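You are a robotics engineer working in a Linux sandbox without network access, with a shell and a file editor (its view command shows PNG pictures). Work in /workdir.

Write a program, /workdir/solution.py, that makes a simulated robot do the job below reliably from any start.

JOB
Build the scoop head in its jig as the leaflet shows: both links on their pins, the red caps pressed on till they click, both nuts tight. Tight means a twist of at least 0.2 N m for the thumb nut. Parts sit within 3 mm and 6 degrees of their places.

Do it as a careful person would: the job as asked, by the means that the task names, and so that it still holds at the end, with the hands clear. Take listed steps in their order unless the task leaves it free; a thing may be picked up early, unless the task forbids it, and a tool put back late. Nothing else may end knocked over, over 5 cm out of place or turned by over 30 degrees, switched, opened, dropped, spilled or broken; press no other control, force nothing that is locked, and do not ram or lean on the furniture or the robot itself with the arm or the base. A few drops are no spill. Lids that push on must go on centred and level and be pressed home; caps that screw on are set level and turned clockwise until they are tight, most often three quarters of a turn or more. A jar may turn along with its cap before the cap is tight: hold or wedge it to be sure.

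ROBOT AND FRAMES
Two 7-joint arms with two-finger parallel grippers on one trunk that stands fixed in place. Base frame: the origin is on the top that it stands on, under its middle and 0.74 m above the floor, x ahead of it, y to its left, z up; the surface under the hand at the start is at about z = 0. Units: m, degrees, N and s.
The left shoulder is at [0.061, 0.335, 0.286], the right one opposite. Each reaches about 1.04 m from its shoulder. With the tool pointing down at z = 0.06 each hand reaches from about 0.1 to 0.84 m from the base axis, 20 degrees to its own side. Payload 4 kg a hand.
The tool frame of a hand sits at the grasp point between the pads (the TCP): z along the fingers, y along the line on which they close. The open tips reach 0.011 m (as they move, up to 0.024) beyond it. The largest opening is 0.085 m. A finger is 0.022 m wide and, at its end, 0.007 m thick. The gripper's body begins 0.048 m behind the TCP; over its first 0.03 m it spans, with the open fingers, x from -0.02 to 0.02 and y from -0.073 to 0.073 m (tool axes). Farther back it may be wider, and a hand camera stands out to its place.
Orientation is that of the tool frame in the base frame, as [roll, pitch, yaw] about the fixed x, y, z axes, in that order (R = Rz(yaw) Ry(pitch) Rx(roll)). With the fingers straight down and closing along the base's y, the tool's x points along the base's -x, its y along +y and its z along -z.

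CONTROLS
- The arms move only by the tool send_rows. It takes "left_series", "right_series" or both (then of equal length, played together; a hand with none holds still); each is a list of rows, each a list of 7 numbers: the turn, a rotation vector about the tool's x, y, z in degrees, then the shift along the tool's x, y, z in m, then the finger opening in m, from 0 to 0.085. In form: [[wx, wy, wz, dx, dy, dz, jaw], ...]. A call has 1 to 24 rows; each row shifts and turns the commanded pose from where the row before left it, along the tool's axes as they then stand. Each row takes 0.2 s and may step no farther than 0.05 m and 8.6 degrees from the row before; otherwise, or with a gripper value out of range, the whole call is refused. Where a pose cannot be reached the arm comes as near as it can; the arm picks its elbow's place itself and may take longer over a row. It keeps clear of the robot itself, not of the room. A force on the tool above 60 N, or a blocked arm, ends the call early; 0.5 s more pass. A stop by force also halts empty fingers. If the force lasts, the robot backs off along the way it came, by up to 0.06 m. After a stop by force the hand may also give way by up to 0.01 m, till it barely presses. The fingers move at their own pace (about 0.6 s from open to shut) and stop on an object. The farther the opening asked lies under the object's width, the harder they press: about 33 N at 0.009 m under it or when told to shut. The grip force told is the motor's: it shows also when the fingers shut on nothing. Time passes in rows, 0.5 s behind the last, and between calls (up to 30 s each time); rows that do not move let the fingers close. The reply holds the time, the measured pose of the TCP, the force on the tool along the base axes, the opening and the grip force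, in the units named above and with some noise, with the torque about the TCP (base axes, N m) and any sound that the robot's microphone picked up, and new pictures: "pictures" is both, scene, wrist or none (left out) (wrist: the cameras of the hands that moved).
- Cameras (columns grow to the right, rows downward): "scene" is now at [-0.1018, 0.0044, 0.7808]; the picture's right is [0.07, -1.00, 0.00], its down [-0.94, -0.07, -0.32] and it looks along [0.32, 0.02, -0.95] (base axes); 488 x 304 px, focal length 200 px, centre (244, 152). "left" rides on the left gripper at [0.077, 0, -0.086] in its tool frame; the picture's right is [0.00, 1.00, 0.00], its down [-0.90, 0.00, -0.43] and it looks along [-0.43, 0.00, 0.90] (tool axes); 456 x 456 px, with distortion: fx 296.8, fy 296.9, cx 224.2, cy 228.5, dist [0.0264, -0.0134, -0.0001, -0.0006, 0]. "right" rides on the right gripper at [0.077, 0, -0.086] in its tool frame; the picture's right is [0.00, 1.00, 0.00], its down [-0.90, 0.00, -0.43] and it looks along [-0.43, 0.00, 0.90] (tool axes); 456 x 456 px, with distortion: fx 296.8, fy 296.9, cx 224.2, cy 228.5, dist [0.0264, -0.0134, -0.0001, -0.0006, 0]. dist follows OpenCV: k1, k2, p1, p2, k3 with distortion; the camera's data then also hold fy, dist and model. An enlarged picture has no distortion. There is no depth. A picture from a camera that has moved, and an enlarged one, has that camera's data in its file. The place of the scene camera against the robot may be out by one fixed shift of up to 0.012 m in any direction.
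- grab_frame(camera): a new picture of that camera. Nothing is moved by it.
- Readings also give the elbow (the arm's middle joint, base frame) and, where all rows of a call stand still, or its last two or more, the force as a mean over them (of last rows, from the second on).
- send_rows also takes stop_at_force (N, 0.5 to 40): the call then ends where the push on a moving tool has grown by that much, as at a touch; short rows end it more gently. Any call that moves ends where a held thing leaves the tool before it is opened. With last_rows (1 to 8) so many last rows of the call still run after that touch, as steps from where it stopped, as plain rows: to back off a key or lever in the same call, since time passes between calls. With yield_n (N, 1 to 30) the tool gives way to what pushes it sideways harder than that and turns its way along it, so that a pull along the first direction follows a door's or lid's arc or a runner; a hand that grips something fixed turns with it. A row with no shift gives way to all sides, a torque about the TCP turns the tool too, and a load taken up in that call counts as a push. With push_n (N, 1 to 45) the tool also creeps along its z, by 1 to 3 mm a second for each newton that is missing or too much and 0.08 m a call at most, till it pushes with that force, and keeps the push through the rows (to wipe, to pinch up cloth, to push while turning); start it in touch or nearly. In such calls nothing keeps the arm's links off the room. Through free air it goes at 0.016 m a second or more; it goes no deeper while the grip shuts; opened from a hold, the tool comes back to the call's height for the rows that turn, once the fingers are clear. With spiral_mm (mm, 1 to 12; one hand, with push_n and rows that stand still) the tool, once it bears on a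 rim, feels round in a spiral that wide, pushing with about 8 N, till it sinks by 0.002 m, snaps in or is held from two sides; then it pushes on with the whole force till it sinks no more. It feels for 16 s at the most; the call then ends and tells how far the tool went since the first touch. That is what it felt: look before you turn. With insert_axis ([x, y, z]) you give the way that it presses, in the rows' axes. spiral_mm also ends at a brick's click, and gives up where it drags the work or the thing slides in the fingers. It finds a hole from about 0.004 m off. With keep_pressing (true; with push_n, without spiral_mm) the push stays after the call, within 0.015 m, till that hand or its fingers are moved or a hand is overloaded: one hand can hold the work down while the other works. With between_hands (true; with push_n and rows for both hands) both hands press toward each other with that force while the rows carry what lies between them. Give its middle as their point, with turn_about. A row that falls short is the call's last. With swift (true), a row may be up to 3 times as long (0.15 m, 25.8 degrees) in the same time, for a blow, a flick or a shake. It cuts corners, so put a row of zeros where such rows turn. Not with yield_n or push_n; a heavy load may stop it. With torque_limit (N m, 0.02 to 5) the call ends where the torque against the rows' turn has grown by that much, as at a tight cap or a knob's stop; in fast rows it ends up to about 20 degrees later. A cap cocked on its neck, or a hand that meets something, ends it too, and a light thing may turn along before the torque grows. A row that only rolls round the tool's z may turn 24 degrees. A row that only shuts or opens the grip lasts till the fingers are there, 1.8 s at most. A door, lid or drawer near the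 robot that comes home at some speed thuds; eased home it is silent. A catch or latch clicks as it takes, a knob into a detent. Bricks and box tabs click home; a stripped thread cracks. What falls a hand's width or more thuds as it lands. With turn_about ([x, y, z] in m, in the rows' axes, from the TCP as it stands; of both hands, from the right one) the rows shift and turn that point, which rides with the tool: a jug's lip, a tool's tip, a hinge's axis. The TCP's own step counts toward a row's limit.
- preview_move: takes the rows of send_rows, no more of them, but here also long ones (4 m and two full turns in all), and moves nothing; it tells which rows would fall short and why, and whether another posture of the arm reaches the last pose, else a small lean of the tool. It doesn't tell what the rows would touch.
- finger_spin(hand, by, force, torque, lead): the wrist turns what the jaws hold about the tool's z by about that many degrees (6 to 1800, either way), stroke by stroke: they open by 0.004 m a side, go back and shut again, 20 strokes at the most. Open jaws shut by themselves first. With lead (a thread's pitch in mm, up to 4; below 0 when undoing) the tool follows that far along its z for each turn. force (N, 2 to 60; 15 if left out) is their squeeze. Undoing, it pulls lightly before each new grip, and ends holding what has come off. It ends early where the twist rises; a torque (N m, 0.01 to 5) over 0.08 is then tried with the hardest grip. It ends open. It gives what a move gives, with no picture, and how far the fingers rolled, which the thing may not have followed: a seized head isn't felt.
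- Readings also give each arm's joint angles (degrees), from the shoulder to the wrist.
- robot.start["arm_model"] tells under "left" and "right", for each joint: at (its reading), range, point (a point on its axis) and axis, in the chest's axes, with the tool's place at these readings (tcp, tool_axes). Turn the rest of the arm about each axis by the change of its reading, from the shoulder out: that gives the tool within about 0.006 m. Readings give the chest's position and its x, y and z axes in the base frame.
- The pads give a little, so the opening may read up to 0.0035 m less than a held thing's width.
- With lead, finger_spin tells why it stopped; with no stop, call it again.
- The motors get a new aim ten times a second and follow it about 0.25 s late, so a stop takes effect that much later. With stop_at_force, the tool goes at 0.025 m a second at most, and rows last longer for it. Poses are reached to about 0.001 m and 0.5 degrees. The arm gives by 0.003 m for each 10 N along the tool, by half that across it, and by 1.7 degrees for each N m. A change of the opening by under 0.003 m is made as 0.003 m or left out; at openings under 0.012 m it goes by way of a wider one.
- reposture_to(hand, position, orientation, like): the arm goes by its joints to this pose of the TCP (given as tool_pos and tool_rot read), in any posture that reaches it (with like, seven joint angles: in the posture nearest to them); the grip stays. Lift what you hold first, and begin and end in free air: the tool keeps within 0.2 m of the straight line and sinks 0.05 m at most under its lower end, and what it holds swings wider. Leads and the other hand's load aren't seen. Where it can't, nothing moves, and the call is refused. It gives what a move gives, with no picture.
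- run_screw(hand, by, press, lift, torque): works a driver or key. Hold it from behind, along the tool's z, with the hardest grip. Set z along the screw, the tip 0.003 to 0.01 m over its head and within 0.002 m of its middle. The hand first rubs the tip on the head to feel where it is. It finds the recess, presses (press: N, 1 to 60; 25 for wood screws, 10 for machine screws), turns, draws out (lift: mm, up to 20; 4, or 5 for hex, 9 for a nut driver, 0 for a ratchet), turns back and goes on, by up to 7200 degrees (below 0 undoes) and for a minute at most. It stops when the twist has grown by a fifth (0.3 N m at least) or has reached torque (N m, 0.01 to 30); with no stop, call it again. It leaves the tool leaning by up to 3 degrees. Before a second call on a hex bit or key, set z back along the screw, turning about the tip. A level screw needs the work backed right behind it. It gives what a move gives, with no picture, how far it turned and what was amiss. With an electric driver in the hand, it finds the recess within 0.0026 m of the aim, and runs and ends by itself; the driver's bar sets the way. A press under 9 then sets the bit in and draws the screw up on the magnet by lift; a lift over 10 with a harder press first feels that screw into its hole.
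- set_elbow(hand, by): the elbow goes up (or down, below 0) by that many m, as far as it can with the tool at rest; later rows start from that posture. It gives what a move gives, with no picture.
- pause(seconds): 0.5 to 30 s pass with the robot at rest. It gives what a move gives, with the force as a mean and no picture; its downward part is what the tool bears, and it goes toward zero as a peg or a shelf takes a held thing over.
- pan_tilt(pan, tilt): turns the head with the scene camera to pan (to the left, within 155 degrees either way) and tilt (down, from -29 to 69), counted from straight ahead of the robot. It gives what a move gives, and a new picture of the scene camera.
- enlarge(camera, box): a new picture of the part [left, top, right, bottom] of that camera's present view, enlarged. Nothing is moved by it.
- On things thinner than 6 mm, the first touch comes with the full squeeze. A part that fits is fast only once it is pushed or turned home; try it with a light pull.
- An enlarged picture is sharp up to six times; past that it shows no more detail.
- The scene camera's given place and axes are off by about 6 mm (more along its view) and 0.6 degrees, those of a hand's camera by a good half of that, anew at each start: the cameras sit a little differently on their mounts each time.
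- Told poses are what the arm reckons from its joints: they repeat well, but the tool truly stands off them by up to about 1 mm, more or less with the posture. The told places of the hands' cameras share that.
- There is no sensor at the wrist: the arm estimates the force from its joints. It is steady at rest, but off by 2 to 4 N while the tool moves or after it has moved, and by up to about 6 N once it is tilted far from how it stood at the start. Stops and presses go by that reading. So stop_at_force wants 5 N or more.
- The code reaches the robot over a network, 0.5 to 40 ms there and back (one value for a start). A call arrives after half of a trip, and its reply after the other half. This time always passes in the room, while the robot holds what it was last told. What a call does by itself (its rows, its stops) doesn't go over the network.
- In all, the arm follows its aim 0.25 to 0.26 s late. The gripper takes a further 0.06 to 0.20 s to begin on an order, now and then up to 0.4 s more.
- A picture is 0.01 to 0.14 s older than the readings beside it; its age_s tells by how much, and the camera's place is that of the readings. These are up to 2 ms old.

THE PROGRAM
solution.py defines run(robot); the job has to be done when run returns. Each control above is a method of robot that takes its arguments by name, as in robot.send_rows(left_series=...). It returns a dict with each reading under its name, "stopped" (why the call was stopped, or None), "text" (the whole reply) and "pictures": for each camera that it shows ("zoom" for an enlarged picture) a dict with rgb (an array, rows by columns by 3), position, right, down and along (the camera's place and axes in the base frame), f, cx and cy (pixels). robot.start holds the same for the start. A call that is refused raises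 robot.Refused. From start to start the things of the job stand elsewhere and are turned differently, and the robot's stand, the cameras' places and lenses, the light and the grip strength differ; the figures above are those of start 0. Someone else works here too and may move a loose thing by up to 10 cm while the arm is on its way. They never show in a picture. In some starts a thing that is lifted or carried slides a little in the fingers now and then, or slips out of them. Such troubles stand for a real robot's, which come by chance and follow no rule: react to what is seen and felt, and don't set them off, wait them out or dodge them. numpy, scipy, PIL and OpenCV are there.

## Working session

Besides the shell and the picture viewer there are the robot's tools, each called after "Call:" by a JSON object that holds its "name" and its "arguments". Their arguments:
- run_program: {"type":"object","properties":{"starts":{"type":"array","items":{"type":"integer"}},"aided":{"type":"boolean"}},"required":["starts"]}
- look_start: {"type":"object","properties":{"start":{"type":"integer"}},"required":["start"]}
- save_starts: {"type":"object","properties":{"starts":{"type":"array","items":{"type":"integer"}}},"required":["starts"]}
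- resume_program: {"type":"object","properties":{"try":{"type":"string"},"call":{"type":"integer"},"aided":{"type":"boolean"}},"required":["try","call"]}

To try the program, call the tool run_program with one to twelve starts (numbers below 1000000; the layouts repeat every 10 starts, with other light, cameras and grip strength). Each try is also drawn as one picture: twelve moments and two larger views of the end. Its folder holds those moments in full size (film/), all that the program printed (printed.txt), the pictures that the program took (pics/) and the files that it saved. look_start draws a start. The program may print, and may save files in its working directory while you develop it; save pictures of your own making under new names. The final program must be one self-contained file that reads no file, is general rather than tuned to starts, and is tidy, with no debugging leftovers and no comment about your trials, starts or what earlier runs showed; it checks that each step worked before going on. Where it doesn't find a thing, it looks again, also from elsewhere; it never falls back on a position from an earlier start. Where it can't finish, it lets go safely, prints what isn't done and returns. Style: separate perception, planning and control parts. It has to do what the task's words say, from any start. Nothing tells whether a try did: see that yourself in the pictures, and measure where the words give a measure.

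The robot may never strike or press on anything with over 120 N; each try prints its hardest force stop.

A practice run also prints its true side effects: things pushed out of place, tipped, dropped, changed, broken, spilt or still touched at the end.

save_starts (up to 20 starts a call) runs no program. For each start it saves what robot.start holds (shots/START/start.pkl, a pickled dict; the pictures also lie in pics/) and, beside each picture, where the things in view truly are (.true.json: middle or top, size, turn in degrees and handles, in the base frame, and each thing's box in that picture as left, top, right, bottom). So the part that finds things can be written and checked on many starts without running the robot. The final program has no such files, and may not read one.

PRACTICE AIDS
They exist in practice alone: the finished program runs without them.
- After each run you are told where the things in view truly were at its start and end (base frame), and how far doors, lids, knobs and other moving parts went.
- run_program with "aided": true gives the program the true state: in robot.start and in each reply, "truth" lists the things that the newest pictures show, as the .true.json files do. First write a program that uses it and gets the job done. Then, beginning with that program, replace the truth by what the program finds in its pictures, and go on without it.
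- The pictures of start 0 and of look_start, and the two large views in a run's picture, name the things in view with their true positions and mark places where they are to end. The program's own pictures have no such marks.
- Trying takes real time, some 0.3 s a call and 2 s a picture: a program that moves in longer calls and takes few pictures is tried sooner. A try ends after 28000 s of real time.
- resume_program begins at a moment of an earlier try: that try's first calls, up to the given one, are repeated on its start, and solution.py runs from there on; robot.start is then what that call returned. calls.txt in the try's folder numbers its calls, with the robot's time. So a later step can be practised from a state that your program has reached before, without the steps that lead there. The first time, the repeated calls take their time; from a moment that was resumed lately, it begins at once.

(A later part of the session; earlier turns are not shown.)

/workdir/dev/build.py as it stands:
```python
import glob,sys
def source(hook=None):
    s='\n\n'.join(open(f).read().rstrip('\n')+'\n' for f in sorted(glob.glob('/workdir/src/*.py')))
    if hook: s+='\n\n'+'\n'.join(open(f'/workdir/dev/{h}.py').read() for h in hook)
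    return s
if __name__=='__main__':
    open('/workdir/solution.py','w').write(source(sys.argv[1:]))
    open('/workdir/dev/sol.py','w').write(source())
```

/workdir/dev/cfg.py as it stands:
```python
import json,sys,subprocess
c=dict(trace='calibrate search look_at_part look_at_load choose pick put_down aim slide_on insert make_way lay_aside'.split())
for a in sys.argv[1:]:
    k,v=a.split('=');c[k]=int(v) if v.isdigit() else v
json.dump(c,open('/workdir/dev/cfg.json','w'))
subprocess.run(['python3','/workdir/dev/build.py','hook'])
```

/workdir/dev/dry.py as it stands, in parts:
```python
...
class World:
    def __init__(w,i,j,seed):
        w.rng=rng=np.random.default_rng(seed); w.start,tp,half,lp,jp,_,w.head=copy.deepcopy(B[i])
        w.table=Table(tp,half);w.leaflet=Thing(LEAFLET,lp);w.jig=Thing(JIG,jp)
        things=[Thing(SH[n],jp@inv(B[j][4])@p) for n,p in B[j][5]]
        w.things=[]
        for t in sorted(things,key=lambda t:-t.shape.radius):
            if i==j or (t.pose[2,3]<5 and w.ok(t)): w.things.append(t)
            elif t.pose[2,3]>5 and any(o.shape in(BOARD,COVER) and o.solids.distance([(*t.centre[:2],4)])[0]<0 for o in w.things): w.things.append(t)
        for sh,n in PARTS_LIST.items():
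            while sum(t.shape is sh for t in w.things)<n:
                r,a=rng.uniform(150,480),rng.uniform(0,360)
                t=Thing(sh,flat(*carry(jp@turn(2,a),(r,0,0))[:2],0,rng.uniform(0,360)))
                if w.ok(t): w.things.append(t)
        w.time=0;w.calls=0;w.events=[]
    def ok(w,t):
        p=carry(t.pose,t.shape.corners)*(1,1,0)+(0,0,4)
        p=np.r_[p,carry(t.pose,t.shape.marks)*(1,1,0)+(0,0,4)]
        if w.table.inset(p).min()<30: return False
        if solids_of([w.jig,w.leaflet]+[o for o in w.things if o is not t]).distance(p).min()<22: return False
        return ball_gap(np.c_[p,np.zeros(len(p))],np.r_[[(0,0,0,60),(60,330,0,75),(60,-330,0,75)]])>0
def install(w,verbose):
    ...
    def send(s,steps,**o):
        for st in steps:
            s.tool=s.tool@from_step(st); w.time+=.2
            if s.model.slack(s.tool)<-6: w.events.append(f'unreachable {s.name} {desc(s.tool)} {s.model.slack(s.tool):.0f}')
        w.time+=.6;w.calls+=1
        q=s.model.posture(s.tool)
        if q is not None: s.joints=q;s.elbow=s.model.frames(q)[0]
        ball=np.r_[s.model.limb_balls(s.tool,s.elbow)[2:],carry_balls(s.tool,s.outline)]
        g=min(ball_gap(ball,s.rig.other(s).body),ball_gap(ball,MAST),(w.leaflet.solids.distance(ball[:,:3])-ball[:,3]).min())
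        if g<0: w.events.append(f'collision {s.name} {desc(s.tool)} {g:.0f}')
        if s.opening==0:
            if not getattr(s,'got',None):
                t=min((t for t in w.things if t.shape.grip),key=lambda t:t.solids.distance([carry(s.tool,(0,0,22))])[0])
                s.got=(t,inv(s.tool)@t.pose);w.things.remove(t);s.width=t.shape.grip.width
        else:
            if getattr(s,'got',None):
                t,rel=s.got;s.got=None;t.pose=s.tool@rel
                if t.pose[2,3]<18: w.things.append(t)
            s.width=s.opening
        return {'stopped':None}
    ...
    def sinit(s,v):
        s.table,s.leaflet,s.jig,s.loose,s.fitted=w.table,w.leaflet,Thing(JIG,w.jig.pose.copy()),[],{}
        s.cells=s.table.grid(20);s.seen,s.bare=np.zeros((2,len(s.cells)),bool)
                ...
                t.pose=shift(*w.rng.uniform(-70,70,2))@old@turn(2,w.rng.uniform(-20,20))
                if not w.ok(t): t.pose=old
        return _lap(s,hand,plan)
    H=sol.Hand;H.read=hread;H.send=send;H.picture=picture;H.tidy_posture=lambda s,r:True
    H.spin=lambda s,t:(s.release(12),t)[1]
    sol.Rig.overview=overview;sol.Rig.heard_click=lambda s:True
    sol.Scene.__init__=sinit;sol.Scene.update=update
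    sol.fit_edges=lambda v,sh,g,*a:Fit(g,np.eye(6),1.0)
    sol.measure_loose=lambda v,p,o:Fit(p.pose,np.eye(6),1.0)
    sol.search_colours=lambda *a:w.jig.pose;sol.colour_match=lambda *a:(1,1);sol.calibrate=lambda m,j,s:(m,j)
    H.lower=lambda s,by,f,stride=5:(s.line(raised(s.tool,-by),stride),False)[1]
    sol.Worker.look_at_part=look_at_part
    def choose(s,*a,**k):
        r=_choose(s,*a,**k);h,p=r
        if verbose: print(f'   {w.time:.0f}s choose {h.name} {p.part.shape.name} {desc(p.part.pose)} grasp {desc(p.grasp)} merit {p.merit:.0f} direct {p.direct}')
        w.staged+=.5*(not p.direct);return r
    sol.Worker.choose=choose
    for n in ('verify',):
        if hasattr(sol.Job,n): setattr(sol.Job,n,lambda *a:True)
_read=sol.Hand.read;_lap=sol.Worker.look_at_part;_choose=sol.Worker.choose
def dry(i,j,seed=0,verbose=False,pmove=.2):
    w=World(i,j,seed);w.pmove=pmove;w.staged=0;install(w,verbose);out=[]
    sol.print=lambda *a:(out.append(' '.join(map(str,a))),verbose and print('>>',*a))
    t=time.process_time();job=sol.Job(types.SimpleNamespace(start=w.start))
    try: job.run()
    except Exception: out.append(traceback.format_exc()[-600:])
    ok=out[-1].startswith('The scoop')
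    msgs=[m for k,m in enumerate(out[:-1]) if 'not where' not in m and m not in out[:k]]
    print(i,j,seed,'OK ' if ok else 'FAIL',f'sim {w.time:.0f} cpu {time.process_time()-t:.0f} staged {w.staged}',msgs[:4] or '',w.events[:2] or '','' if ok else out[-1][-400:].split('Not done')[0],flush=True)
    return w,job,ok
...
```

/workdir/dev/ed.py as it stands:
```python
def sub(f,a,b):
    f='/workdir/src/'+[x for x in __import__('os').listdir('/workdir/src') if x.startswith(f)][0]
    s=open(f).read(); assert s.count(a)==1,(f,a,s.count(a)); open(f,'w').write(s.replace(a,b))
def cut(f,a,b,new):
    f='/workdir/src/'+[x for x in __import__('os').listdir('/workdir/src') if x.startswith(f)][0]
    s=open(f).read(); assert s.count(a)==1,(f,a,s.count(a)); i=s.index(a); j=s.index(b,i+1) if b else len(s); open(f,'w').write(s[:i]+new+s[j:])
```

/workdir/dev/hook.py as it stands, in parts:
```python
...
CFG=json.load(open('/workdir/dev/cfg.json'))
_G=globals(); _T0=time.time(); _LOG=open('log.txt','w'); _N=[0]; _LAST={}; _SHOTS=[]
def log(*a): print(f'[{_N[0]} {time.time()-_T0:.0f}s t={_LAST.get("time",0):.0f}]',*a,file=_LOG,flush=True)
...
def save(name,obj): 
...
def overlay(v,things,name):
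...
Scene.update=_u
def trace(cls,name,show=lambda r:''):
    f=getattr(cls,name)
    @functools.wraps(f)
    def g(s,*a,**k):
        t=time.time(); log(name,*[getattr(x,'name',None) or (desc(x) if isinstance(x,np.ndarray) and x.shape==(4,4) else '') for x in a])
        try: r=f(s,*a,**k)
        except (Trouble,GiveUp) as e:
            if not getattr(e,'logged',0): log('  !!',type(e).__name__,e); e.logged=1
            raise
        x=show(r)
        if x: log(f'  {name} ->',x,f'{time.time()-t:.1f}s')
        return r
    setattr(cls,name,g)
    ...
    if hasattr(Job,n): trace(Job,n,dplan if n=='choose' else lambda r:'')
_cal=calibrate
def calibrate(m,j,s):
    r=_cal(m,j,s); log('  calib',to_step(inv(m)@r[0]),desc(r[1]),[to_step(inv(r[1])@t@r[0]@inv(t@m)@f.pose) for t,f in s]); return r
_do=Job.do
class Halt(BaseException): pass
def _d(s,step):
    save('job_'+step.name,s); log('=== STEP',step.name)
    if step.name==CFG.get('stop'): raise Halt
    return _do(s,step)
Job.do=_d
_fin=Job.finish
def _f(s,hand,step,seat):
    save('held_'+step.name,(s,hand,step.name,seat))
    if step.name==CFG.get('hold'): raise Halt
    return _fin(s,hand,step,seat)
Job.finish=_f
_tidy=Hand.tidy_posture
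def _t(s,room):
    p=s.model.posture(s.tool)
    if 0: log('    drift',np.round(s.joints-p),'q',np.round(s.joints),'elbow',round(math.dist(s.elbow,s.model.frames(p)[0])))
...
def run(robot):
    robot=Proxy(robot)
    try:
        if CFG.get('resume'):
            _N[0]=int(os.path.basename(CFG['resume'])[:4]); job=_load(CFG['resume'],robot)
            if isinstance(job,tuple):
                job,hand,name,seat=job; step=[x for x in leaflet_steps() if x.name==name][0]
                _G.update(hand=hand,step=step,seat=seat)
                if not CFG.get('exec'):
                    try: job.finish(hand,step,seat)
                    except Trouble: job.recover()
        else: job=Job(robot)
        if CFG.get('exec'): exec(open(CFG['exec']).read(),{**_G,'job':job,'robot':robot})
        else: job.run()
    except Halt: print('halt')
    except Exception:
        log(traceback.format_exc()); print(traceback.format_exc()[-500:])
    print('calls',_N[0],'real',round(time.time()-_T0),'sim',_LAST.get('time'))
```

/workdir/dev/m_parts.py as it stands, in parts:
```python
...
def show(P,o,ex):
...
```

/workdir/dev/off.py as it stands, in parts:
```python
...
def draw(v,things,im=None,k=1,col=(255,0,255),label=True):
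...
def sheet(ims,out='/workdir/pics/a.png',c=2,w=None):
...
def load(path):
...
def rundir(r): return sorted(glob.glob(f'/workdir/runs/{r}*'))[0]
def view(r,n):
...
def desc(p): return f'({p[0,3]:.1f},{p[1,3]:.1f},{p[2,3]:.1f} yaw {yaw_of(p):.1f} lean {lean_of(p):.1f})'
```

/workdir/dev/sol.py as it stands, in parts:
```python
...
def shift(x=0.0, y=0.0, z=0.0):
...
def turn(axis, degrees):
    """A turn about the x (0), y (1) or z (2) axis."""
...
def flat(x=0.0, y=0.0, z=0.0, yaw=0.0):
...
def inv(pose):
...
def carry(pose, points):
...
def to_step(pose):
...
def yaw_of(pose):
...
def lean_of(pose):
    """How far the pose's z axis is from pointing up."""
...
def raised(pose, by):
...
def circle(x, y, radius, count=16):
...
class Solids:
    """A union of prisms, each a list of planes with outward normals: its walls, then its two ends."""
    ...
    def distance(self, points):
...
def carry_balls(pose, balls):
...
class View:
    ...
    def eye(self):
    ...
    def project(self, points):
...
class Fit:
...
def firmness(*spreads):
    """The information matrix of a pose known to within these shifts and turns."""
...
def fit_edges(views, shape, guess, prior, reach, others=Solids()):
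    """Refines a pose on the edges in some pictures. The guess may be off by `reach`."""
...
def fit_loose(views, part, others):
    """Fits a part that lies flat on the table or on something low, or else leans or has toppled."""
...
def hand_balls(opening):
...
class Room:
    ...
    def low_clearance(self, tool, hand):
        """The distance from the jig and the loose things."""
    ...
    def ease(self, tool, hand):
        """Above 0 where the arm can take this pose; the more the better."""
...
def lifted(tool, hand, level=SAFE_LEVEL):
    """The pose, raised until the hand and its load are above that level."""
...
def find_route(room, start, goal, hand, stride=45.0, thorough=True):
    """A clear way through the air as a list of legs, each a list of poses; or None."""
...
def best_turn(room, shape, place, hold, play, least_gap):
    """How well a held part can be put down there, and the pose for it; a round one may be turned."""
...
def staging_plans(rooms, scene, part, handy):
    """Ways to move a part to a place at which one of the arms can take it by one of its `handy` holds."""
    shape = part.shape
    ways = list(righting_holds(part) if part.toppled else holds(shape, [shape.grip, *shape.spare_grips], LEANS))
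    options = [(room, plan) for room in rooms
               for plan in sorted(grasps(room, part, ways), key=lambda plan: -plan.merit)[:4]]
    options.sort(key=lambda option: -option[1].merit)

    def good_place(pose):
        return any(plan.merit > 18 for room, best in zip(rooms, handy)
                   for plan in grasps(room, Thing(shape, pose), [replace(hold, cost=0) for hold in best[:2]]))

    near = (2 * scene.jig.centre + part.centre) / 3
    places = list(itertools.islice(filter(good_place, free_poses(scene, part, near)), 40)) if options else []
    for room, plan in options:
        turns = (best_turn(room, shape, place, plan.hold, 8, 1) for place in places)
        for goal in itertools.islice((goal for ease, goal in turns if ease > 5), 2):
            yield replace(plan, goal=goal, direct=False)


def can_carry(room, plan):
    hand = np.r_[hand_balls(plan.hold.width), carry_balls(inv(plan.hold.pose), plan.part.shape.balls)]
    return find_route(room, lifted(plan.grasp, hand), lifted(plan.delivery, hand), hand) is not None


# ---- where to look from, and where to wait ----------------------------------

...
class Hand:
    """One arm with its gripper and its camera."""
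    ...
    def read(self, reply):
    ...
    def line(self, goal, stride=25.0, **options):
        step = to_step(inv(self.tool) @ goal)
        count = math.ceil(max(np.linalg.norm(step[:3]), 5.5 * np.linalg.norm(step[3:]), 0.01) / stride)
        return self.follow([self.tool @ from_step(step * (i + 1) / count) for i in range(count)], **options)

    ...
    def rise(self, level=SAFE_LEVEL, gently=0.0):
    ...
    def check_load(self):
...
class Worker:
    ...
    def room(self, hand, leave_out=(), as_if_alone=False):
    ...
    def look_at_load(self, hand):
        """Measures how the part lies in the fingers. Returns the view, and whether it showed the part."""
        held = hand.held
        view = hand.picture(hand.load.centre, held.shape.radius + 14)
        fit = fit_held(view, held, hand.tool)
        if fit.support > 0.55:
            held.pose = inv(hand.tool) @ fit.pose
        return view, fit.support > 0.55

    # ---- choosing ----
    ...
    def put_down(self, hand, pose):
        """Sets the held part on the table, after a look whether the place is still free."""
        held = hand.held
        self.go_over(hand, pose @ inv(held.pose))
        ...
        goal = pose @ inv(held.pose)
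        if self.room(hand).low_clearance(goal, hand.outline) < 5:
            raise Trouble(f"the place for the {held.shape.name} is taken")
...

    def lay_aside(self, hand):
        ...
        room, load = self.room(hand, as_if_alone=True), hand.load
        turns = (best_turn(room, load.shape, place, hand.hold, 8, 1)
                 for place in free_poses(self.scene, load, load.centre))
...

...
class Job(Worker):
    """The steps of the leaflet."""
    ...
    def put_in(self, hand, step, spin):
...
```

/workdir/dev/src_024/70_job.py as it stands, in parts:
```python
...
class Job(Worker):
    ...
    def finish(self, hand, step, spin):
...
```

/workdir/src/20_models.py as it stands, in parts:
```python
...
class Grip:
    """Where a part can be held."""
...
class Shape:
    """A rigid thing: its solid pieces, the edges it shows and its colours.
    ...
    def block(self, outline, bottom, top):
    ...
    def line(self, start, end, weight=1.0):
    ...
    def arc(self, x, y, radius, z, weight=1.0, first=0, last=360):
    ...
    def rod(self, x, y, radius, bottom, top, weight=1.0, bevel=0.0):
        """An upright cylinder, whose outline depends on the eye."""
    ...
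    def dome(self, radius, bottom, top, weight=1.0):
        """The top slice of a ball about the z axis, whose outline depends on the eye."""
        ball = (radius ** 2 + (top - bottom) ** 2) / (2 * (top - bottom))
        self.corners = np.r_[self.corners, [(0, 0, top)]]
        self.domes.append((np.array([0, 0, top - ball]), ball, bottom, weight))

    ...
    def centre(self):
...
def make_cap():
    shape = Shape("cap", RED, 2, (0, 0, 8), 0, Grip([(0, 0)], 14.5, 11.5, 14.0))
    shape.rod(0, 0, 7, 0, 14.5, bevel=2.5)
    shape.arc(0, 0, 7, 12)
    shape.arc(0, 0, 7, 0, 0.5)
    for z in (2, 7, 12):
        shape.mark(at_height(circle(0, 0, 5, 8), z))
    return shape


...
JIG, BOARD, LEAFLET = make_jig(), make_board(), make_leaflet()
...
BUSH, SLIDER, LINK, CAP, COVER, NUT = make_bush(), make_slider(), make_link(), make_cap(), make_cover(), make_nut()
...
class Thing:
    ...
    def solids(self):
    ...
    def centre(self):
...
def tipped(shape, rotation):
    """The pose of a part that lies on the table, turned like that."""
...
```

View /workdir/pics/a.png

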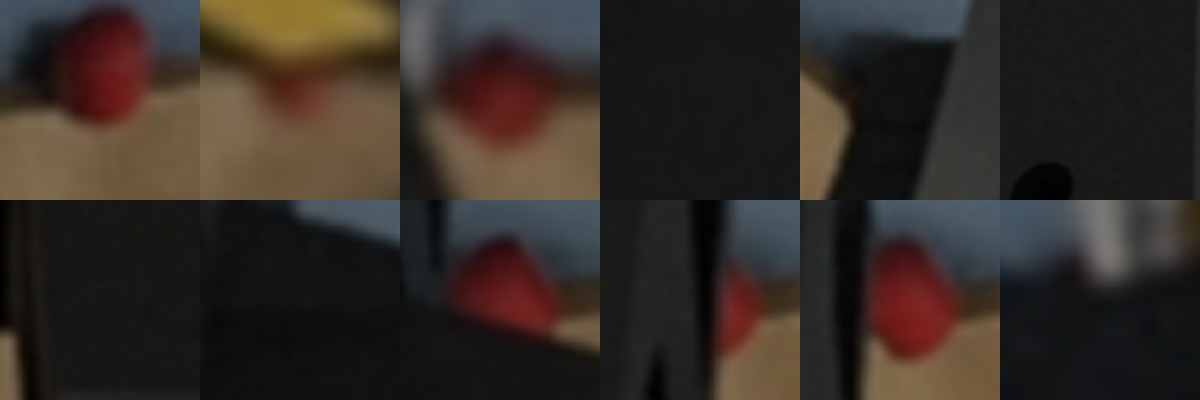

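```bash
cd /workdir/dev; cat > _t.py <<'EOF'
from off import *
def mk(H,T):
    shape = Shape("cap", RED, 2, (0, 0, 8), 0, Grip([(0, 0)], 14.5, 11.5, 14.0))
    shape.rod(0, 0, 7, 0, H);shape.dome(7,H,T,1.5)
    shape.arc(0, 0, 7, H);shape.arc(0, 0, 7, 0, 0.5)
    return shape
L=[('024_start37',379,(260.4,150.7,7),114),('024_start37',569,(108.8,-167.6,7),120)]
ims=[]
for r,n,p,h in L:
  for (H,T),hh in [((12,14.5),h),((12,14.5),h+180),((12,15.5),h+180)]:
    sh=mk(H,T);v=view(r,n);g=shift(*p)@turn(2,hh)@turn(1,90)@shift(z=-7)
    for k in range(2): f=fit_edges([v],sh,g,firmness(3,3,3,12,12,.1),3);g=f.pose
    print(n,H,T,hh,f.support,desc(f.pose),v.eye)
    im=draw(v,[Thing(sh,f.pose)],k=2,label=False);u=(v.project(np.array(p))*2).astype(int);ims.append(im[u[1]-250:u[1]+250,u[0]-250:u[0]+250])
sheet(ims,c=3)
EOF
python3 _t.py
```

```text
379 12 14.5 114 0.9913085571087258 (262.8,145.5,6.9 yaw -66.1 lean 90.4) [287.9  35.6 101.1]
379 12 14.5 294 0.9709767795914817 (258.0,156.5,6.8 yaw -66.1 lean 89.7) [287.9  35.6 101.1]
379 12 15.5 294 0.9716435199785289 (258.0,156.5,6.8 yaw -66.1 lean 89.7) [287.9  35.6 101.1]
569 12 14.5 120 0.9659820886987194 (111.4,-172.3,5.9 yaw -59.9 lean 90.2) [ 147.3 -238.5  142.8]
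569 12 14.5 300 0.8626919028234643 (105.8,-162.6,6.4 yaw -60.0 lean 87.7) [ 147.3 -238.5  142.8]
569 12 15.5 300 0.9378042522689004 (105.3,-161.8,5.6 yaw -59.6 lean 89.9) [ 147.3 -238.5  142.8]
```

View /workdir/pics/a.png

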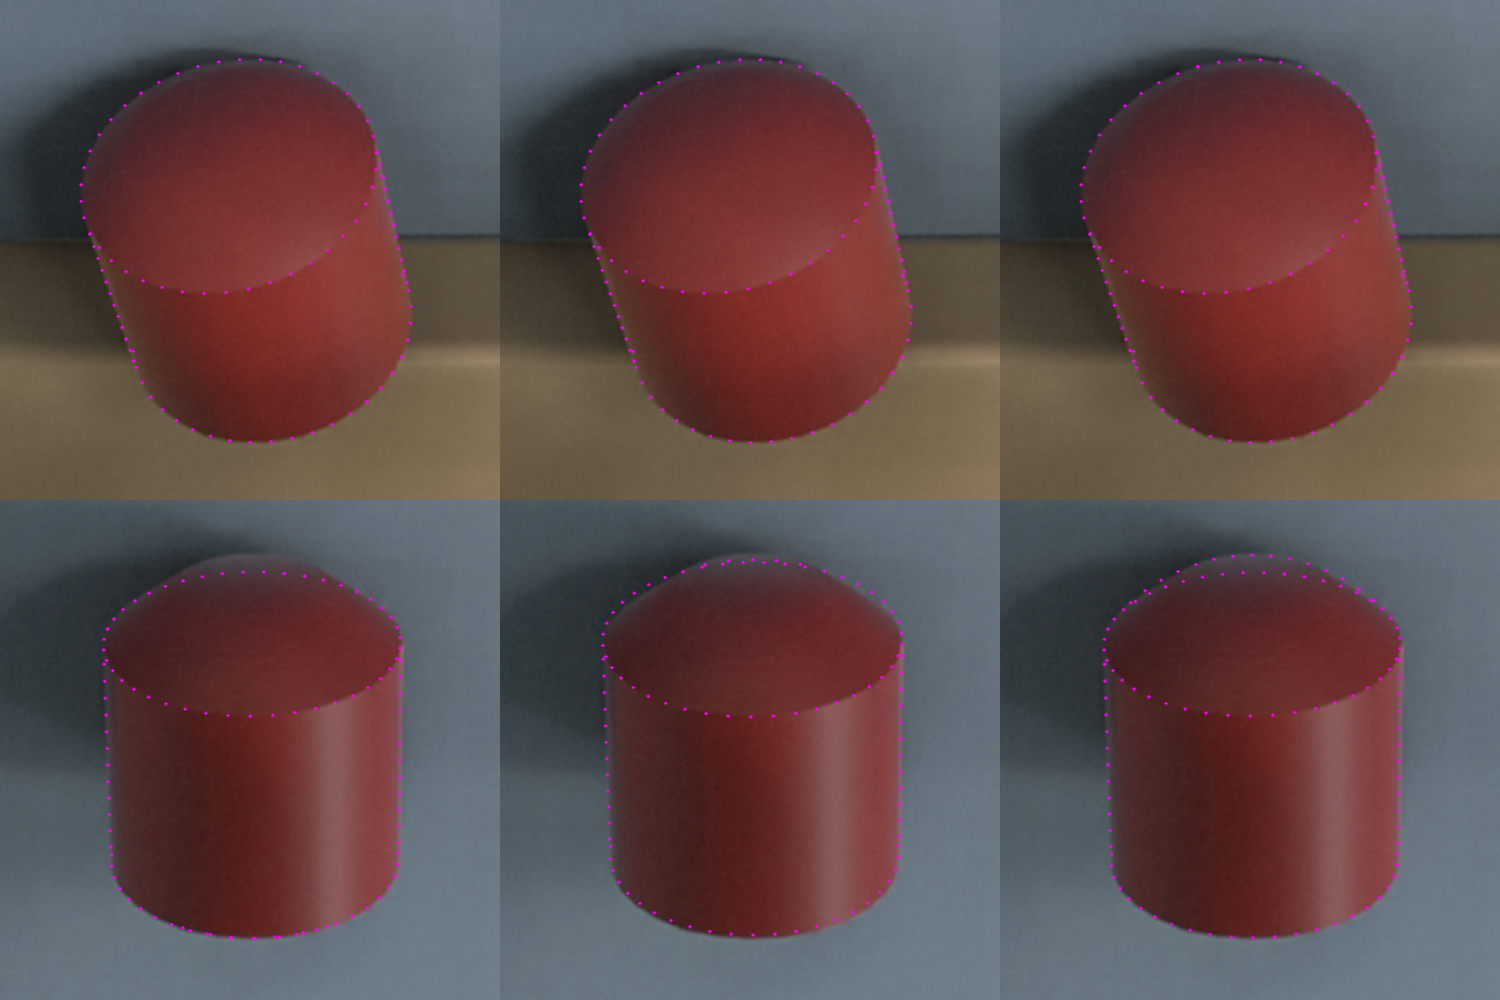

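```bash
cd /workdir/dev; cat > _e.py <<'EOF'
from ed import *
sub('20','''        self.corners = np.r_[self.corners, [(0, 0, top)]]
''','''        self.block(circle(0, 0, 0.62 * radius), bottom, (bottom + top) / 2)
        self.corners = np.r_[self.corners, [(0, 0, top)]]
''')
sub('20','''    shape.rod(0, 0, 7, 0, 14.5, bevel=2.5)
    shape.arc(0, 0, 7, 12)
    shape.arc(0, 0, 7, 0, 0.5)
''','''    shape.rod(0, 0, 7, 0, 12)
    shape.dome(7, 12, 15.2, 2)
    shape.arc(0, 0, 7, 12)
    shape.arc(0, 0, 7, 0, 0.5)
    shape.arc(0, 0, 3.1, 0, 1.5)
''')
EOF
python3 _e.py; python3 build.py; cat > _t.py <<'EOF'
from off import *
L=[([379],(260.4,150.7,7)),([376],(260.4,150.7,7)),([379,376],(260.4,150.7,7)),([464],(248.3,-9.8,7)),([461],(248.3,-9.8,7)),([569],(108.8,-167.6,7)),([566],(108.8,-167.6,7)),([393],(457.5,-492.1,7)),([390],(457.5,-492.1,7))]
for ns,p in L:
    t0=time.time();t=Thing(CAP,shift(p[0],p[1],0));f=fit_loose([view('024_start37',n) for n in ns],t,Solids())
    print(ns,f'{f.support:.2f} lean {lean_of(f.pose):.0f} z {carry(f.pose,(0,0,7))[2]:.1f} h {math.degrees(math.atan2(f.pose[1,2],f.pose[0,2])):.0f}',round(time.time()-t0,1))
# in-hand and inspection fits of caps with the new model
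for r in range(31,40):
    for f in sorted(glob.glob(rundir(f'024_start{r}')+'/st/*_fit_cap.pkl')):
        ns,sh,g,prior,reach,oth,pose=load(f)
        if g[2,3]>50:
            fit=fit_edges([view(f'024_start{r}',n) for n in ns],CAP,g,prior,reach,Solids(oth));print(r,ns,round(g[2,3]),round(fit.support,2),to_step(inv(pose)@fit.pose)[:3],end=' | ')
    print()
EOF
python3 _t.py
```

```text
[379] 0.99 lean 90 z 6.8 h -66 0.8
[376] 0.81 lean 97 z 6.4 h -67 0.4
[379, 376] 0.83 lean 90 z 6.3 h -66 0.9
[464] 0.96 lean 89 z 6.1 h -70 0.6
[461] 0.85 lean 99 z 4.1 h -72 0.4
[569] 0.96 lean 89 z 6.0 h -60 0.6
[566] 0.86 lean 96 z 2.9 h -58 0.4
[393] 0.99 lean 0 z 6.7 h -116 0.0
[390] 0.93 lean 0 z 6.3 h -118 0.0
31 [282] 112 0.93 [-0.4 -0.  -0.7] | 31 [292] 70 0.94 [0.  0.  0.1] | 31 [313] 114 0.88 [ 0.3 -0.   0.3] | 31 [335] 111 0.92 [0.  0.  0.1] | 31 [346] 69 0.96 [-0.  -0.  -0.1] | 


34 [253] 112 0.91 [-0.3  0.  -0.6] | 34 [265] 69 0.91 [-0.  0.  0.] | 34 [282] 112 0.93 [-0.1 -0.  -0.1] | 34 [302] 113 0.98 [-0.1  0.  -0.2] | 34 [312] 69 0.92 [-0.  -0.  -0.2] | 

36 [250] 111 0.95 [-0.   0.  -0.1] | 36 [262] 70 0.89 [-0.   0.  -0.3] | 36 [278] 111 0.88 [-0.1  0.  -0.2] | 36 [290] 69 0.88 [-0.  -0.  -0.4] | 
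37 [403] 112 0.87 [-0.2  0.  -0.3] | 37 [414] 70 0.89 [-0.1  0.1 -0.2] | 37 [453] 112 0.52 [-0.8 -0.6 -0.8] | 37 [475] 112 0.52 [0.6 0.3 1.2] | 37 [502] 112 0.54 [0.5 0.1 1. ] | 37 [531] 112 0.62 [ 0.4 -0.   0.8] | 37 [558] 112 0.65 [0.4 0.  0.7] | 37 [578] 111 0.6 [0.3 0.  0.6] | 37 [607] 111 0.59 [ 0.4 -0.3  0.7] | 37 [634] 111 0.58 [ 0.1 -0.1  0.3] | 37 [661] 112 0.62 [ 0.2 -0.   0.4] | 
38 [257] 112 0.9 [-0.2 -0.  -0.4] | 38 [265] 69 0.93 [-0.   0.  -0.1] | 38 [281] 112 0.94 [0.2 0.  0.3] | 38 [292] 69 0.93 [-0.  -0.  -0.4] | 
39 [352] 112 0.82 [-0.4 -0.  -0.8] | 39 [362] 70 0.92 [-0.  -0.  -0.2] | 39 [381] 112 0.95 [ 0.1 -0.   0.2] | 39 [391] 69 0.94 [-0.1 -0.  -0.4] | 
```

```bash
cd /workdir/dev; cat > _e.py <<'EOF'
from ed import *
sub('70','''        if fit.support > 0.55:
            held.pose = inv(hand.tool) @ fit.pose
        return view, fit.support > 0.55
''','''        shown = fit.support > 0.66
        if shown:
            held.pose = inv(hand.tool) @ fit.pose
        return view, shown
''')
s=open('hook.py').read()
a=s.index('_cal=calibrate');b=s.index('_do=Job.do')
s=s[:a]+'''_cal=calibrate
def calibrate(m,s):
    r=_cal(m,s); log('  calib',*([to_step(inv(m)@r[0]),desc(r[1]),[to_step(inv(r[1])@t@r[0]@inv(t@m)@f.pose) for t,f in s]] if r else ['FAILED'])); return r
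def quiet(name,show):
    f=_G[name]
    def g(*a,**k):
        _QUIET[0]+=1
        try: r=f(*a,**k)
        finally: _QUIET[0]-=1
        if not _QUIET[0]:
            views,shape,guess=show(*a)
            log('    '+name,shape.name,[v.n for v in views],desc(r.pose),'d',to_step(inv(guess)@r.pose),'sup',round(r.support,2)); overlay(views[0],[Thing(shape,r.pose)],shape.name)
            if CFG.get('views',1): save(name+'_'+shape.name,([v.n for v in views],shape,guess,r.pose))
        return r
    _G[name]=g
quiet('fit_loose',lambda vs,p,o:(vs,p.shape,p.pose))
quiet('fit_held',lambda v,h,t:([v],h.shape,t@h.pose))
quiet('best_fit',lambda vs,sh,gs,*a:(vs,sh,gs[0]))
'''+s[b:]
s=s.replace('''    return _do(s,step)
''','''    try: return _do(s,step)
    except (Trouble,GiveUp) as e:
        if not getattr(e,'logged',0): log('  !!',type(e).__name__,e)
        raise
    except Exception:
        log('  !! CRASH',traceback.format_exc()); raise
''')
s=s.replace('Job.finish','Job.put_in').replace('job.finish(','job.put_in(')
s=s.replace("lambda r:'')\n_cal","lambda r:str(r) if isinstance(r,(bool,float,np.floating)) else '')\n_cal")
open('hook.py','w').write(s)
s=open('cfg.py').read().replace('make_way lay_aside','make_way lay_aside press seen_in_place stand_back');open('cfg.py','w').write(s)
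s=open('dry.py').read()
s=s.replace("np.r_[[(0,0,0,60),(60,330,0,75),(60,-330,0,75)]]","np.r_[[(0,0,0,112),(60,330,0,77),(60,-330,0,77)]]")
s=s.replace("s.got=(t,inv(s.tool)@t.pose);w.things.remove(t);s.width=t.shape.grip.width","s.got=(t,inv(s.tool)@t.pose);w.things.remove(t);s.width=w.want")
s=s.replace("        if s.opening==0:\n","        if s.opening==0 and (w.want or getattr(s,'got',None)):\n")
s=s.replace("t.pose=s.tool@rel\n","t.pose=s.tool@rel\n                if carry(t.pose,t.shape.corners)[:,2].min()<12: t.pose=tipped(t.shape,t.pose) if lean_of(t.pose)>8 else flat(*t.pose[:2,3],0,yaw_of(t.pose))\n")
s=s.replace("if t.pose[2,3]<18: w.things.append(t)","if t.centre[2]<35 and w.jig.solids.distance([t.centre*(1,1,0)+(0,0,5)])[0]>0: w.things.append(t)")
s=s.replace("w.time=0;w.calls=0;","w.want=0;w.time=0;w.calls=0;")
s=s.replace("s.table,s.leaflet,s.jig,s.loose,s.fitted=w.table,w.leaflet,Thing(JIG,w.jig.pose.copy()),[],{}","s.table,s.leaflet,s.jig,s.loose,s.fitted,s.decoys=w.table,w.leaflet,Thing(JIG,w.jig.pose.copy()),[],{},[]")
s=s.replace('''    sol.measure_loose=lambda v,p,o:Fit(p.pose,np.eye(6),1.0)
''','''    def fl(v,p,o):
        t=min((t for t in w.things if t.shape is p.shape),key=lambda t:math.dist(t.centre,p.centre),default=None)
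        return Fit(t.pose.copy(),np.eye(6),1.0) if t and math.dist(t.centre,p.centre)<12 else Fit(p.pose,np.eye(6),0)
    sol.fit_loose=fl
    def take(s,shape,hold,grasp):
        w.want=hold.width-1
        try: _take(s,shape,hold,grasp)
        finally: w.want=0
    H.take=take
''')
s=s.replace("sol.calibrate=lambda m,j,s:(m,j)","sol.calibrate=lambda m,s:(m,w.jig.pose.copy())")
s=s.replace("_read=sol.Hand.read;","_take=sol.Hand.take;_read=sol.Hand.read;")
s=s.replace("w.staged+=.5*(not p.direct);return r","w.staged+=.5*(not p.direct);w.narrow+=s.margin<10;return r").replace("w.staged=0;","w.staged=w.narrow=0;").replace("staged {w.staged}'","staged {w.staged} narrow {w.narrow}'")
s=s.replace("'' if ok else out[-1][-400:].split('Not done')[0]","'' if ok else [m for m in out if m.startswith(('Stopped','Traceback'))][0][-400:].split('Not done')[0]")
s=s.replace("        w.want=0;w.time","""        if seed>=100:
            for t in w.things:
                if not t.shape.symmetry and rng.random()<.3 and t.pose[2,3]<5: t.pose=shift(*t.pose[:2,3])@tipped(t.shape,turn(2,rng.uniform(0,360))@turn(1,180 if t.shape is NUT else 90))
        w.want=0;w.time""")
s=s.replace("def dry(i,j","""_do=sol.Job.do
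def do(s,step):
    try: return _do(s,step)
    except (Trouble,GiveUp): raise
    except Exception: sol.print(traceback.format_exc()[-700:]); raise
sol.Job.do=do
def dry(i,j""")
open('dry.py','w').write(s)
EOF
python3 _e.py; python3 build.py; time python3 dry.py same 1
```

```text
0 0 1 OK  sim 359 cpu 7 staged 0.0 narrow 0   
1 1 1 OK  sim 462 cpu 31 staged 3.0 narrow 0   
2 2 1 OK  sim 510 cpu 39 staged 6.0 narrow 0 ['slider: no way was found for the left arm', 'right cap: the place for the cap is taken'] ['collision left (101.3,-99.7,135.6 yaw -76.3 lean 179.6) -11'] 
3 3 1 OK  sim 489 cpu 26 staged 4.5 narrow 0   
4 4 1 OK  sim 401 cpu 22 staged 2.5 narrow 0   
6 6 1 OK  sim 397 cpu 16 staged 1.0 narrow 0   
5 5 1 OK  sim 468 cpu 29 staged 3.5 narrow 0   
8 8 1 OK  sim 412 cpu 21 staged 3.0 narrow 0   
7 7 1 OK  sim 531 cpu 34 staged 5.0 narrow 0   
9 9 1 OK  sim 441 cpu 19 staged 3.0 narrow 0   
10 of 10
real	2m8.255s
user	4m2.086s
sys	0m3.428s
```

```bash
cd /workdir/dev; cat > _t.py <<'EOF'
from dbg import *
import dry
class L(list):
    def append(s,x): print('EVENT',x); print(''.join(traceback.format_stack()[-7:-1])); super().append(x)
_i=World.__init__
def i(w,*a): _i(w,*a); w.events=L()
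World.__init__=i
w,job,ok=dry.dry(2,2,1,verbose=True)
EOF
python3 _t.py | cut -c1-200 | head -90
```

```text
   0s choose right left jaw (302.7,-19.7,-0.3 yaw -167.7 lean 0.3) grasp (305.9,-19.1,52.6 yaw -167.7 lean 179.7) merit 35 direct True
   18s choose right left jaw (302.7,-19.7,-0.3 yaw -167.7 lean 0.3) grasp (305.9,-19.1,52.6 yaw -167.7 lean 179.7) merit 35 direct True
   40s choose right right jaw (392.8,44.8,-0.3 yaw 168.0 lean 0.2) grasp (396.0,44.2,52.5 yaw 168.0 lean 179.8) merit 30 direct True
   42s choose right right jaw (379.3,3.2,-0.3 yaw 158.5 lean 0.2) grasp (382.3,2.2,52.5 yaw 158.5 lean 179.8) merit 25 direct True
   68s choose right bush (86.0,-90.0,8.0 yaw 0.0 lean 0.0) grasp (86.0,-90.0,37.4 yaw 60.0 lean 180.0) merit 23 direct True
   73s choose right bush (86.0,-90.0,8.0 yaw 0.0 lean 0.0) grasp (86.0,-90.0,37.4 yaw -30.0 lean 180.0) merit 23 direct True
   96s choose right bush (264.0,417.1,-0.5 yaw -0.0 lean 0.1) grasp (264.0,412.3,30.9 yaw -90.0 lean 165.0) merit 14 direct False
   98s choose right bush (264.0,417.1,-0.5 yaw -0.0 lean 0.1) grasp (264.0,412.3,30.9 yaw -90.0 lean 165.0) merit 14 direct False
   118s choose right bush (249.9,314.8,0.0 yaw -45.0 lean 0.0) grasp (249.9,314.8,29.4 yaw -45.0 lean 180.0) merit 38 direct True
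   119s choose right bush (249.9,314.8,0.0 yaw 45.0 lean 0.0) grasp (249.9,314.8,29.4 yaw -45.0 lean 180.0) merit 38 direct True
   139s choose left slider (173.3,271.7,-0.5 yaw -103.6 lean 0.3) grasp (183.0,311.6,26.0 yaw 76.3 lean 135.2) merit -13 direct False
   164s choose left slider (173.3,271.7,-0.5 yaw -103.6 lean 0.3) grasp (183.0,311.6,26.0 yaw 76.3 lean 135.2) merit -13 direct False
>> slider: no way was found for the left arm
   164s choose left slider (173.3,271.7,-0.5 yaw -103.6 lean 0.3) grasp (183.0,311.6,26.0 yaw 76.3 lean 135.2) merit -13 direct False
   165s choose left slider (173.3,271.7,-0.5 yaw -103.6 lean 0.3) grasp (183.0,311.6,26.0 yaw 76.3 lean 135.2) merit -13 direct False
   185s choose right slider (346.2,256.8,0.0 yaw -60.0 lean 0.0) grasp (321.2,300.1,25.9 yaw 120.0 lean 180.0) merit 37 direct True
   192s choose right slider (346.2,256.8,0.0 yaw -60.0 lean 0.0) grasp (321.2,300.1,25.9 yaw 120.0 lean 180.0) merit 37 direct True
   216s choose left link (427.7,467.2,15.0 yaw 61.7 lean 0.0) grasp (432.9,476.9,41.0 yaw 61.7 lean 180.0) merit 33 direct True
   219s choose left link (427.7,467.2,15.0 yaw 61.7 lean 0.0) grasp (432.9,476.9,41.0 yaw 61.7 lean 180.0) merit 33 direct True
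   243s choose left link (83.8,212.4,0.0 yaw -166.3 lean 0.0) grasp (66.9,208.2,27.9 yaw -166.3 lean 145.0) merit -10 direct False
   252s choose left link (83.8,212.4,0.0 yaw -166.3 lean 0.0) grasp (66.9,208.2,27.9 yaw -166.3 lean 145.0) merit -10 direct False
   271s choose right link (38.4,186.6,0.0 yaw 0.0 lean 0.0) grasp (49.4,186.6,26.0 yaw 180.0 lean 180.0) merit 33 direct True
   288s choose right link (104.2,188.8,0.0 yaw 164.6 lean 0.0) grasp (114.8,185.9,26.0 yaw 164.6 lean 180.0) merit 34 direct True
   308s choose left cap (465.4,166.0,-0.4 yaw -0.0 lean 0.2) grasp (465.3,166.0,27.0 yaw -90.0 lean 179.8) merit 37 direct True
   313s choose left cap (465.4,166.0,-0.4 yaw -0.0 lean 0.2) grasp (465.3,166.0,27.0 yaw -90.0 lean 179.8) merit 37 direct True
   339s choose left cap (-22.7,236.1,0.0 yaw 109.2 lean 0.0) grasp (-27.6,230.5,29.3 yaw -130.8 lean 145.0) merit 4 direct False
   346s choose left cap (-22.7,236.1,0.0 yaw 109.2 lean 0.0) grasp (-27.6,230.5,29.3 yaw -130.8 lean 145.0) merit 4 direct False
>> right cap: the place for the cap is taken
   373s choose left cap (151.1,271.9,0.0 yaw 0.0 lean 0.0) grasp (158.6,271.9,29.3 yaw 0.0 lean 145.0) merit -1 direct False
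   374s choose left cap (151.1,271.9,0.0 yaw -120.0 lean 0.0) grasp (158.6,271.9,29.3 yaw -0.0 lean 145.0) merit -1 direct False
   393s choose right cap (193.6,258.0,0.0 yaw 0.0 lean 0.0) grasp (193.6,258.0,27.4 yaw 0.0 lean 180.0) merit 38 direct True
   406s choose right cap (193.6,258.0,0.0 yaw -120.0 lean 0.0) grasp (193.6,258.0,27.4 yaw -45.0 lean 180.0) merit 38 direct True
   425s choose left cover (81.0,-17.0,-0.9 yaw 103.7 lean 0.4) grasp (101.3,-99.7,22.1 yaw -76.3 lean 179.6) merit 28 direct True
   438s choose left cover (81.0,-17.0,-0.9 yaw 103.7 lean 0.4) grasp (101.3,-99.7,22.1 yaw -76.3 lean 179.6) merit 28 direct True
EVENT collision left (101.3,-99.7,135.6 yaw -76.3 lean 179.6) -11
  File "/workdir/dev/sol.py", line 2131, in fetch
    self.pick(hand, plan, views)
  File "/workdir/dev/sol.py", line 2079, in pick
    hand.rise(gently=8)
  File "/workdir/dev/sol.py", line 1690, in rise
    self.line(goal, 20)
  File "/workdir/dev/sol.py", line 1658, in line
    return self.follow([self.tool @ from_step(step * (i + 1) / count) for i in range(count)], **options)
  File "/workdir/dev/sol.py", line 1653, in follow
    return self.send([to_step(inv(a) @ b) for a, b in zip([self.tool] + poses, poses)], **options)
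  File "/workdir/dev/dry.py", line 54, in send
    if g<0: w.events.append(f'collision {s.name} {desc(s.tool)} {g:.0f}')

   461s choose left nut (447.2,228.9,-0.2 yaw -0.0 lean 0.1) grasp (447.2,229.0,29.7 yaw -0.0 lean 179.9) merit 34 direct True
   463s choose left nut (447.2,228.9,-0.2 yaw -0.0 lean 0.1) grasp (447.2,229.0,29.7 yaw -0.0 lean 179.9) merit 34 direct True
   486s choose left nut (254.1,-209.7,-0.1 yaw 0.0 lean 0.1) grasp (254.1,-209.7,29.7 yaw -165.0 lean 179.9) merit 35 direct True
   488s choose left nut (254.1,-209.7,-0.1 yaw 0.0 lean 0.1) grasp (254.1,-209.7,29.7 yaw -165.0 lean 179.9) merit 35 direct True
>> The scoop head is built.
2 2 1 OK  sim 510 cpu 41 staged 6.0 narrow 0 ['slider: no way was found for the left arm', 'right cap: the place for the cap is taken'] ['collision left (101.3,-99.7,135.6 yaw -76.3 lean 179.6) -11'] 
```

```bash
cd /workdir/dev; cat > _e.py <<'EOF'
from ed import *
cut('50','def can_carry(room, plan):','# ---- where to look from','''def way_up(room, grasp, hand):
    """Three poses that lift a part into free air, drawing it out from under anything above it; or None."""
    start = raised(grasp, 8)
    least = min(0.0, room.ease(start, hand) - 1)
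    for aside in np.concatenate([[(0, 0)]] + [circle(0, 0, reach, 12) for reach in (15, 30, 50)]):
        out = shift(*aside) @ start
        top = lifted(out, hand)
        slide = [shift(*aside * share) @ start for share in (0.3, 0.6, 1) if aside.any()]
        climb = [raised(out, by) for by in np.linspace(0, top[2, 3] - out[2, 3], 7)]
        if (all(room.ease(pose, hand) >= least for pose in climb[::-1] + slide)
                and all(room.low_clearance(pose, hand) > 2 for pose in slide + climb * bool(slide))):
            return start, out, top
    return None


def can_carry(room, plan):
    hand = np.r_[hand_balls(plan.hold.width), carry_balls(inv(plan.hold.pose), plan.part.shape.balls)]
    way = way_up(room, plan.grasp, hand)
    return way is not None and find_route(room, way[-1], lifted(plan.delivery, hand), hand) is not None


''')
sub('50','best_turn(room, shape, place, plan.hold, 8, 1)','best_turn(room, shape, place, plan.hold, 8, 4)')
sub('70','best_turn(room, load.shape, place, hand.hold, 8, 1)','best_turn(room, load.shape, place, hand.hold, 8, 4)')
sub('70','low_clearance(goal, hand.outline) < 5','low_clearance(goal, hand.outline) < 3')
sub('70','''        hand.rise(gently=8)
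        hand.check_load()

    def put_down''','''        for pose, stride in zip(way_up(self.room(hand), hand.tool, hand.outline) or [raised(hand.tool, 8)], (4, 10, 20)):
            hand.line(pose, stride)
        hand.rise()
        hand.check_load()

    def put_down''')
sub('60','''        count = math.ceil(max(np.linalg.norm(step[:3]), 5.5 * np.linalg.norm(step[3:]), 0.01) / stride)''','''        count = math.ceil(max(np.linalg.norm(step[:3]), 5.5 * np.linalg.norm(step[3:]), 0.01) / stride)''')
EOF
python3 _e.py; python3 build.py; time python3 dry.py same 100
```

```text
0 0 100 OK  sim 400 cpu 8 staged 1.0 narrow 0   
1 1 100 OK  sim 508 cpu 37 staged 4.0 narrow 0   
3 3 100 OK  sim 468 cpu 24 staged 4.0 narrow 0   
2 2 100 OK  sim 570 cpu 59 staged 7.0 narrow 0   
4 4 100 OK  sim 449 cpu 21 staged 3.0 narrow 0   
5 5 100 OK  sim 560 cpu 54 staged 6.0 narrow 0   
7 7 100 OK  sim 520 cpu 35 staged 4.0 narrow 0   
Still running in the background as job /tmp/bash_jobs.1000/db661d764a3f (pid 5532).
```

```bash
cd /workdir/dev; cat /tmp/bash_jobs.1000/db661d764a3f/stdout | tail -4; kill -- -$(cat /tmp/bash_jobs.1000/db661d764a3f/pid); (timeout 100 python3 -u dry.py 6 6 100 | cut -c1-170 | tail -14) & (timeout 100 python3 -u dry.py 8 8 100 | cut -c1-170| tail -14 > /tmp/o8); wait; cat /tmp/o8
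```

```text
5 5 100 OK  sim 560 cpu 54 staged 6.0 narrow 0   
7 7 100 OK  sim 520 cpu 35 staged 4.0 narrow 0   
8 8 100 FAIL sim 2253 cpu 437 staged 84.0 narrow 0 ['back nut: the nut could not be brought to the jig']  Stopped: the back nut could not be put in. 
6 6 100 FAIL sim 1947 cpu 512 staged 80.0 narrow 0 ['back bush: the bush could not be brought to the jig']  Stopped: the back bush could not be put in. 
   324s choose right bush (368.3,-78.8,6.0 yaw -9.9 lean 90.0) grasp (382.2,-75.1,25.9 yaw 15.0 lean 180.0) merit -14 direct False
   344s choose right bush (368.3,-78.8,6.0 yaw -5.9 lean 90.0) grasp (382.2,-75.1,25.9 yaw 15.0 lean 180.0) merit -14 direct False
   347s choose right bush (368.3,-78.8,6.0 yaw -9.3 lean 90.0) grasp (382.2,-75.1,25.9 yaw 15.0 lean 180.0) merit -14 direct False
   366s choose right bush (368.3,-78.8,6.0 yaw -6.1 lean 90.0) grasp (382.2,-75.1,25.9 yaw 15.0 lean 180.0) merit -14 direct False
   369s choose right bush (368.3,-78.8,6.0 yaw -9.1 lean 90.0) grasp (382.2,-75.1,25.9 yaw 15.0 lean 180.0) merit -14 direct False
   388s choose right bush (368.3,-78.8,6.0 yaw -6.5 lean 90.0) grasp (382.2,-75.1,25.9 yaw 15.0 lean 180.0) merit -14 direct False
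   391s choose right bush (368.3,-78.8,6.0 yaw -9.3 lean 90.0) grasp (382.2,-75.1,25.9 yaw 15.0 lean 180.0) merit -14 direct False
   410s choose right bush (368.3,-78.8,6.0 yaw -7.1 lean 90.0) grasp (382.2,-75.1,25.9 yaw 15.0 lean 180.0) merit -14 direct False
   413s choose right bush (368.3,-78.8,6.0 yaw -9.7 lean 90.0) grasp (382.2,-75.1,25.9 yaw 15.0 lean 180.0) merit -14 direct False
   433s choose right bush (368.3,-78.8,6.0 yaw -7.9 lean 90.0) grasp (382.2,-75.1,25.9 yaw 15.0 lean 180.0) merit -14 direct False
   435s choose right bush (368.3,-78.8,6.0 yaw -10.2 lean 90.0) grasp (382.2,-75.1,25.9 yaw 15.0 lean 180.0) merit -14 direct False
   455s choose right bush (368.3,-78.8,6.0 yaw -8.6 lean 90.0) grasp (382.2,-75.1,25.9 yaw 15.0 lean 180.0) merit -14 direct False
   458s choose right bush (368.3,-78.8,6.0 yaw -10.8 lean 90.0) grasp (382.2,-75.1,25.9 yaw 15.0 lean 180.0) merit -14 direct False
   477s choose right bush (368.3,-78.8,6.0 yaw -9.4 lean 90.0) grasp (382.2,-75.1,25.9 yaw 15.0 lean 180.0) merit -14 direct False
>> back nut: the nut could not be brought to the jig
   626s choose left nut (201.9,100.5,12.9 yaw 105.0 lean 90.0) grasp (193.7,98.3,33.2 yaw -165.0 lean 155.0) merit -20 direct False
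   629s choose left nut (201.9,100.5,12.9 yaw 105.0 lean 90.0) grasp (193.7,98.3,33.2 yaw -165.0 lean 155.0) merit -20 direct False
   649s choose left nut (201.9,100.5,12.9 yaw 105.0 lean 90.0) grasp (193.7,98.3,33.2 yaw -165.0 lean 155.0) merit -20 direct False
   652s choose left nut (201.9,100.5,12.9 yaw 105.0 lean 90.0) grasp (193.7,98.3,33.2 yaw -165.0 lean 155.0) merit -20 direct False
   671s choose left nut (201.9,100.5,12.9 yaw 105.0 lean 90.0) grasp (193.7,98.3,33.2 yaw -165.0 lean 155.0) merit -20 direct False
   674s choose left nut (201.9,100.5,12.9 yaw 105.0 lean 90.0) grasp (193.7,98.3,33.2 yaw -165.0 lean 155.0) merit -20 direct False
   693s choose left nut (201.9,100.5,12.9 yaw 105.0 lean 90.0) grasp (193.7,98.3,33.2 yaw -165.0 lean 155.0) merit -20 direct False
   696s choose left nut (201.9,100.5,12.9 yaw 105.0 lean 90.0) grasp (193.7,98.3,33.2 yaw -165.0 lean 155.0) merit -20 direct False
   716s choose left nut (201.9,100.5,12.9 yaw 105.0 lean 90.0) grasp (193.7,98.3,33.2 yaw -165.0 lean 155.0) merit -20 direct False
   719s choose left nut (201.9,100.5,12.9 yaw 105.0 lean 90.0) grasp (193.7,98.3,33.2 yaw -165.0 lean 155.0) merit -20 direct False
   738s choose left nut (201.9,100.5,12.9 yaw 105.0 lean 90.0) grasp (193.7,98.3,33.2 yaw -165.0 lean 155.0) merit -20 direct False
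   741s choose left nut (201.9,100.5,12.9 yaw 105.0 lean 90.0) grasp (193.7,98.3,33.2 yaw -165.0 lean 155.0) merit -20 direct False
   761s choose left nut (201.9,100.5,12.9 yaw 105.0 lean 90.0) grasp (193.7,98.3,33.2 yaw -165.0 lean 155.0) merit -20 direct False
```

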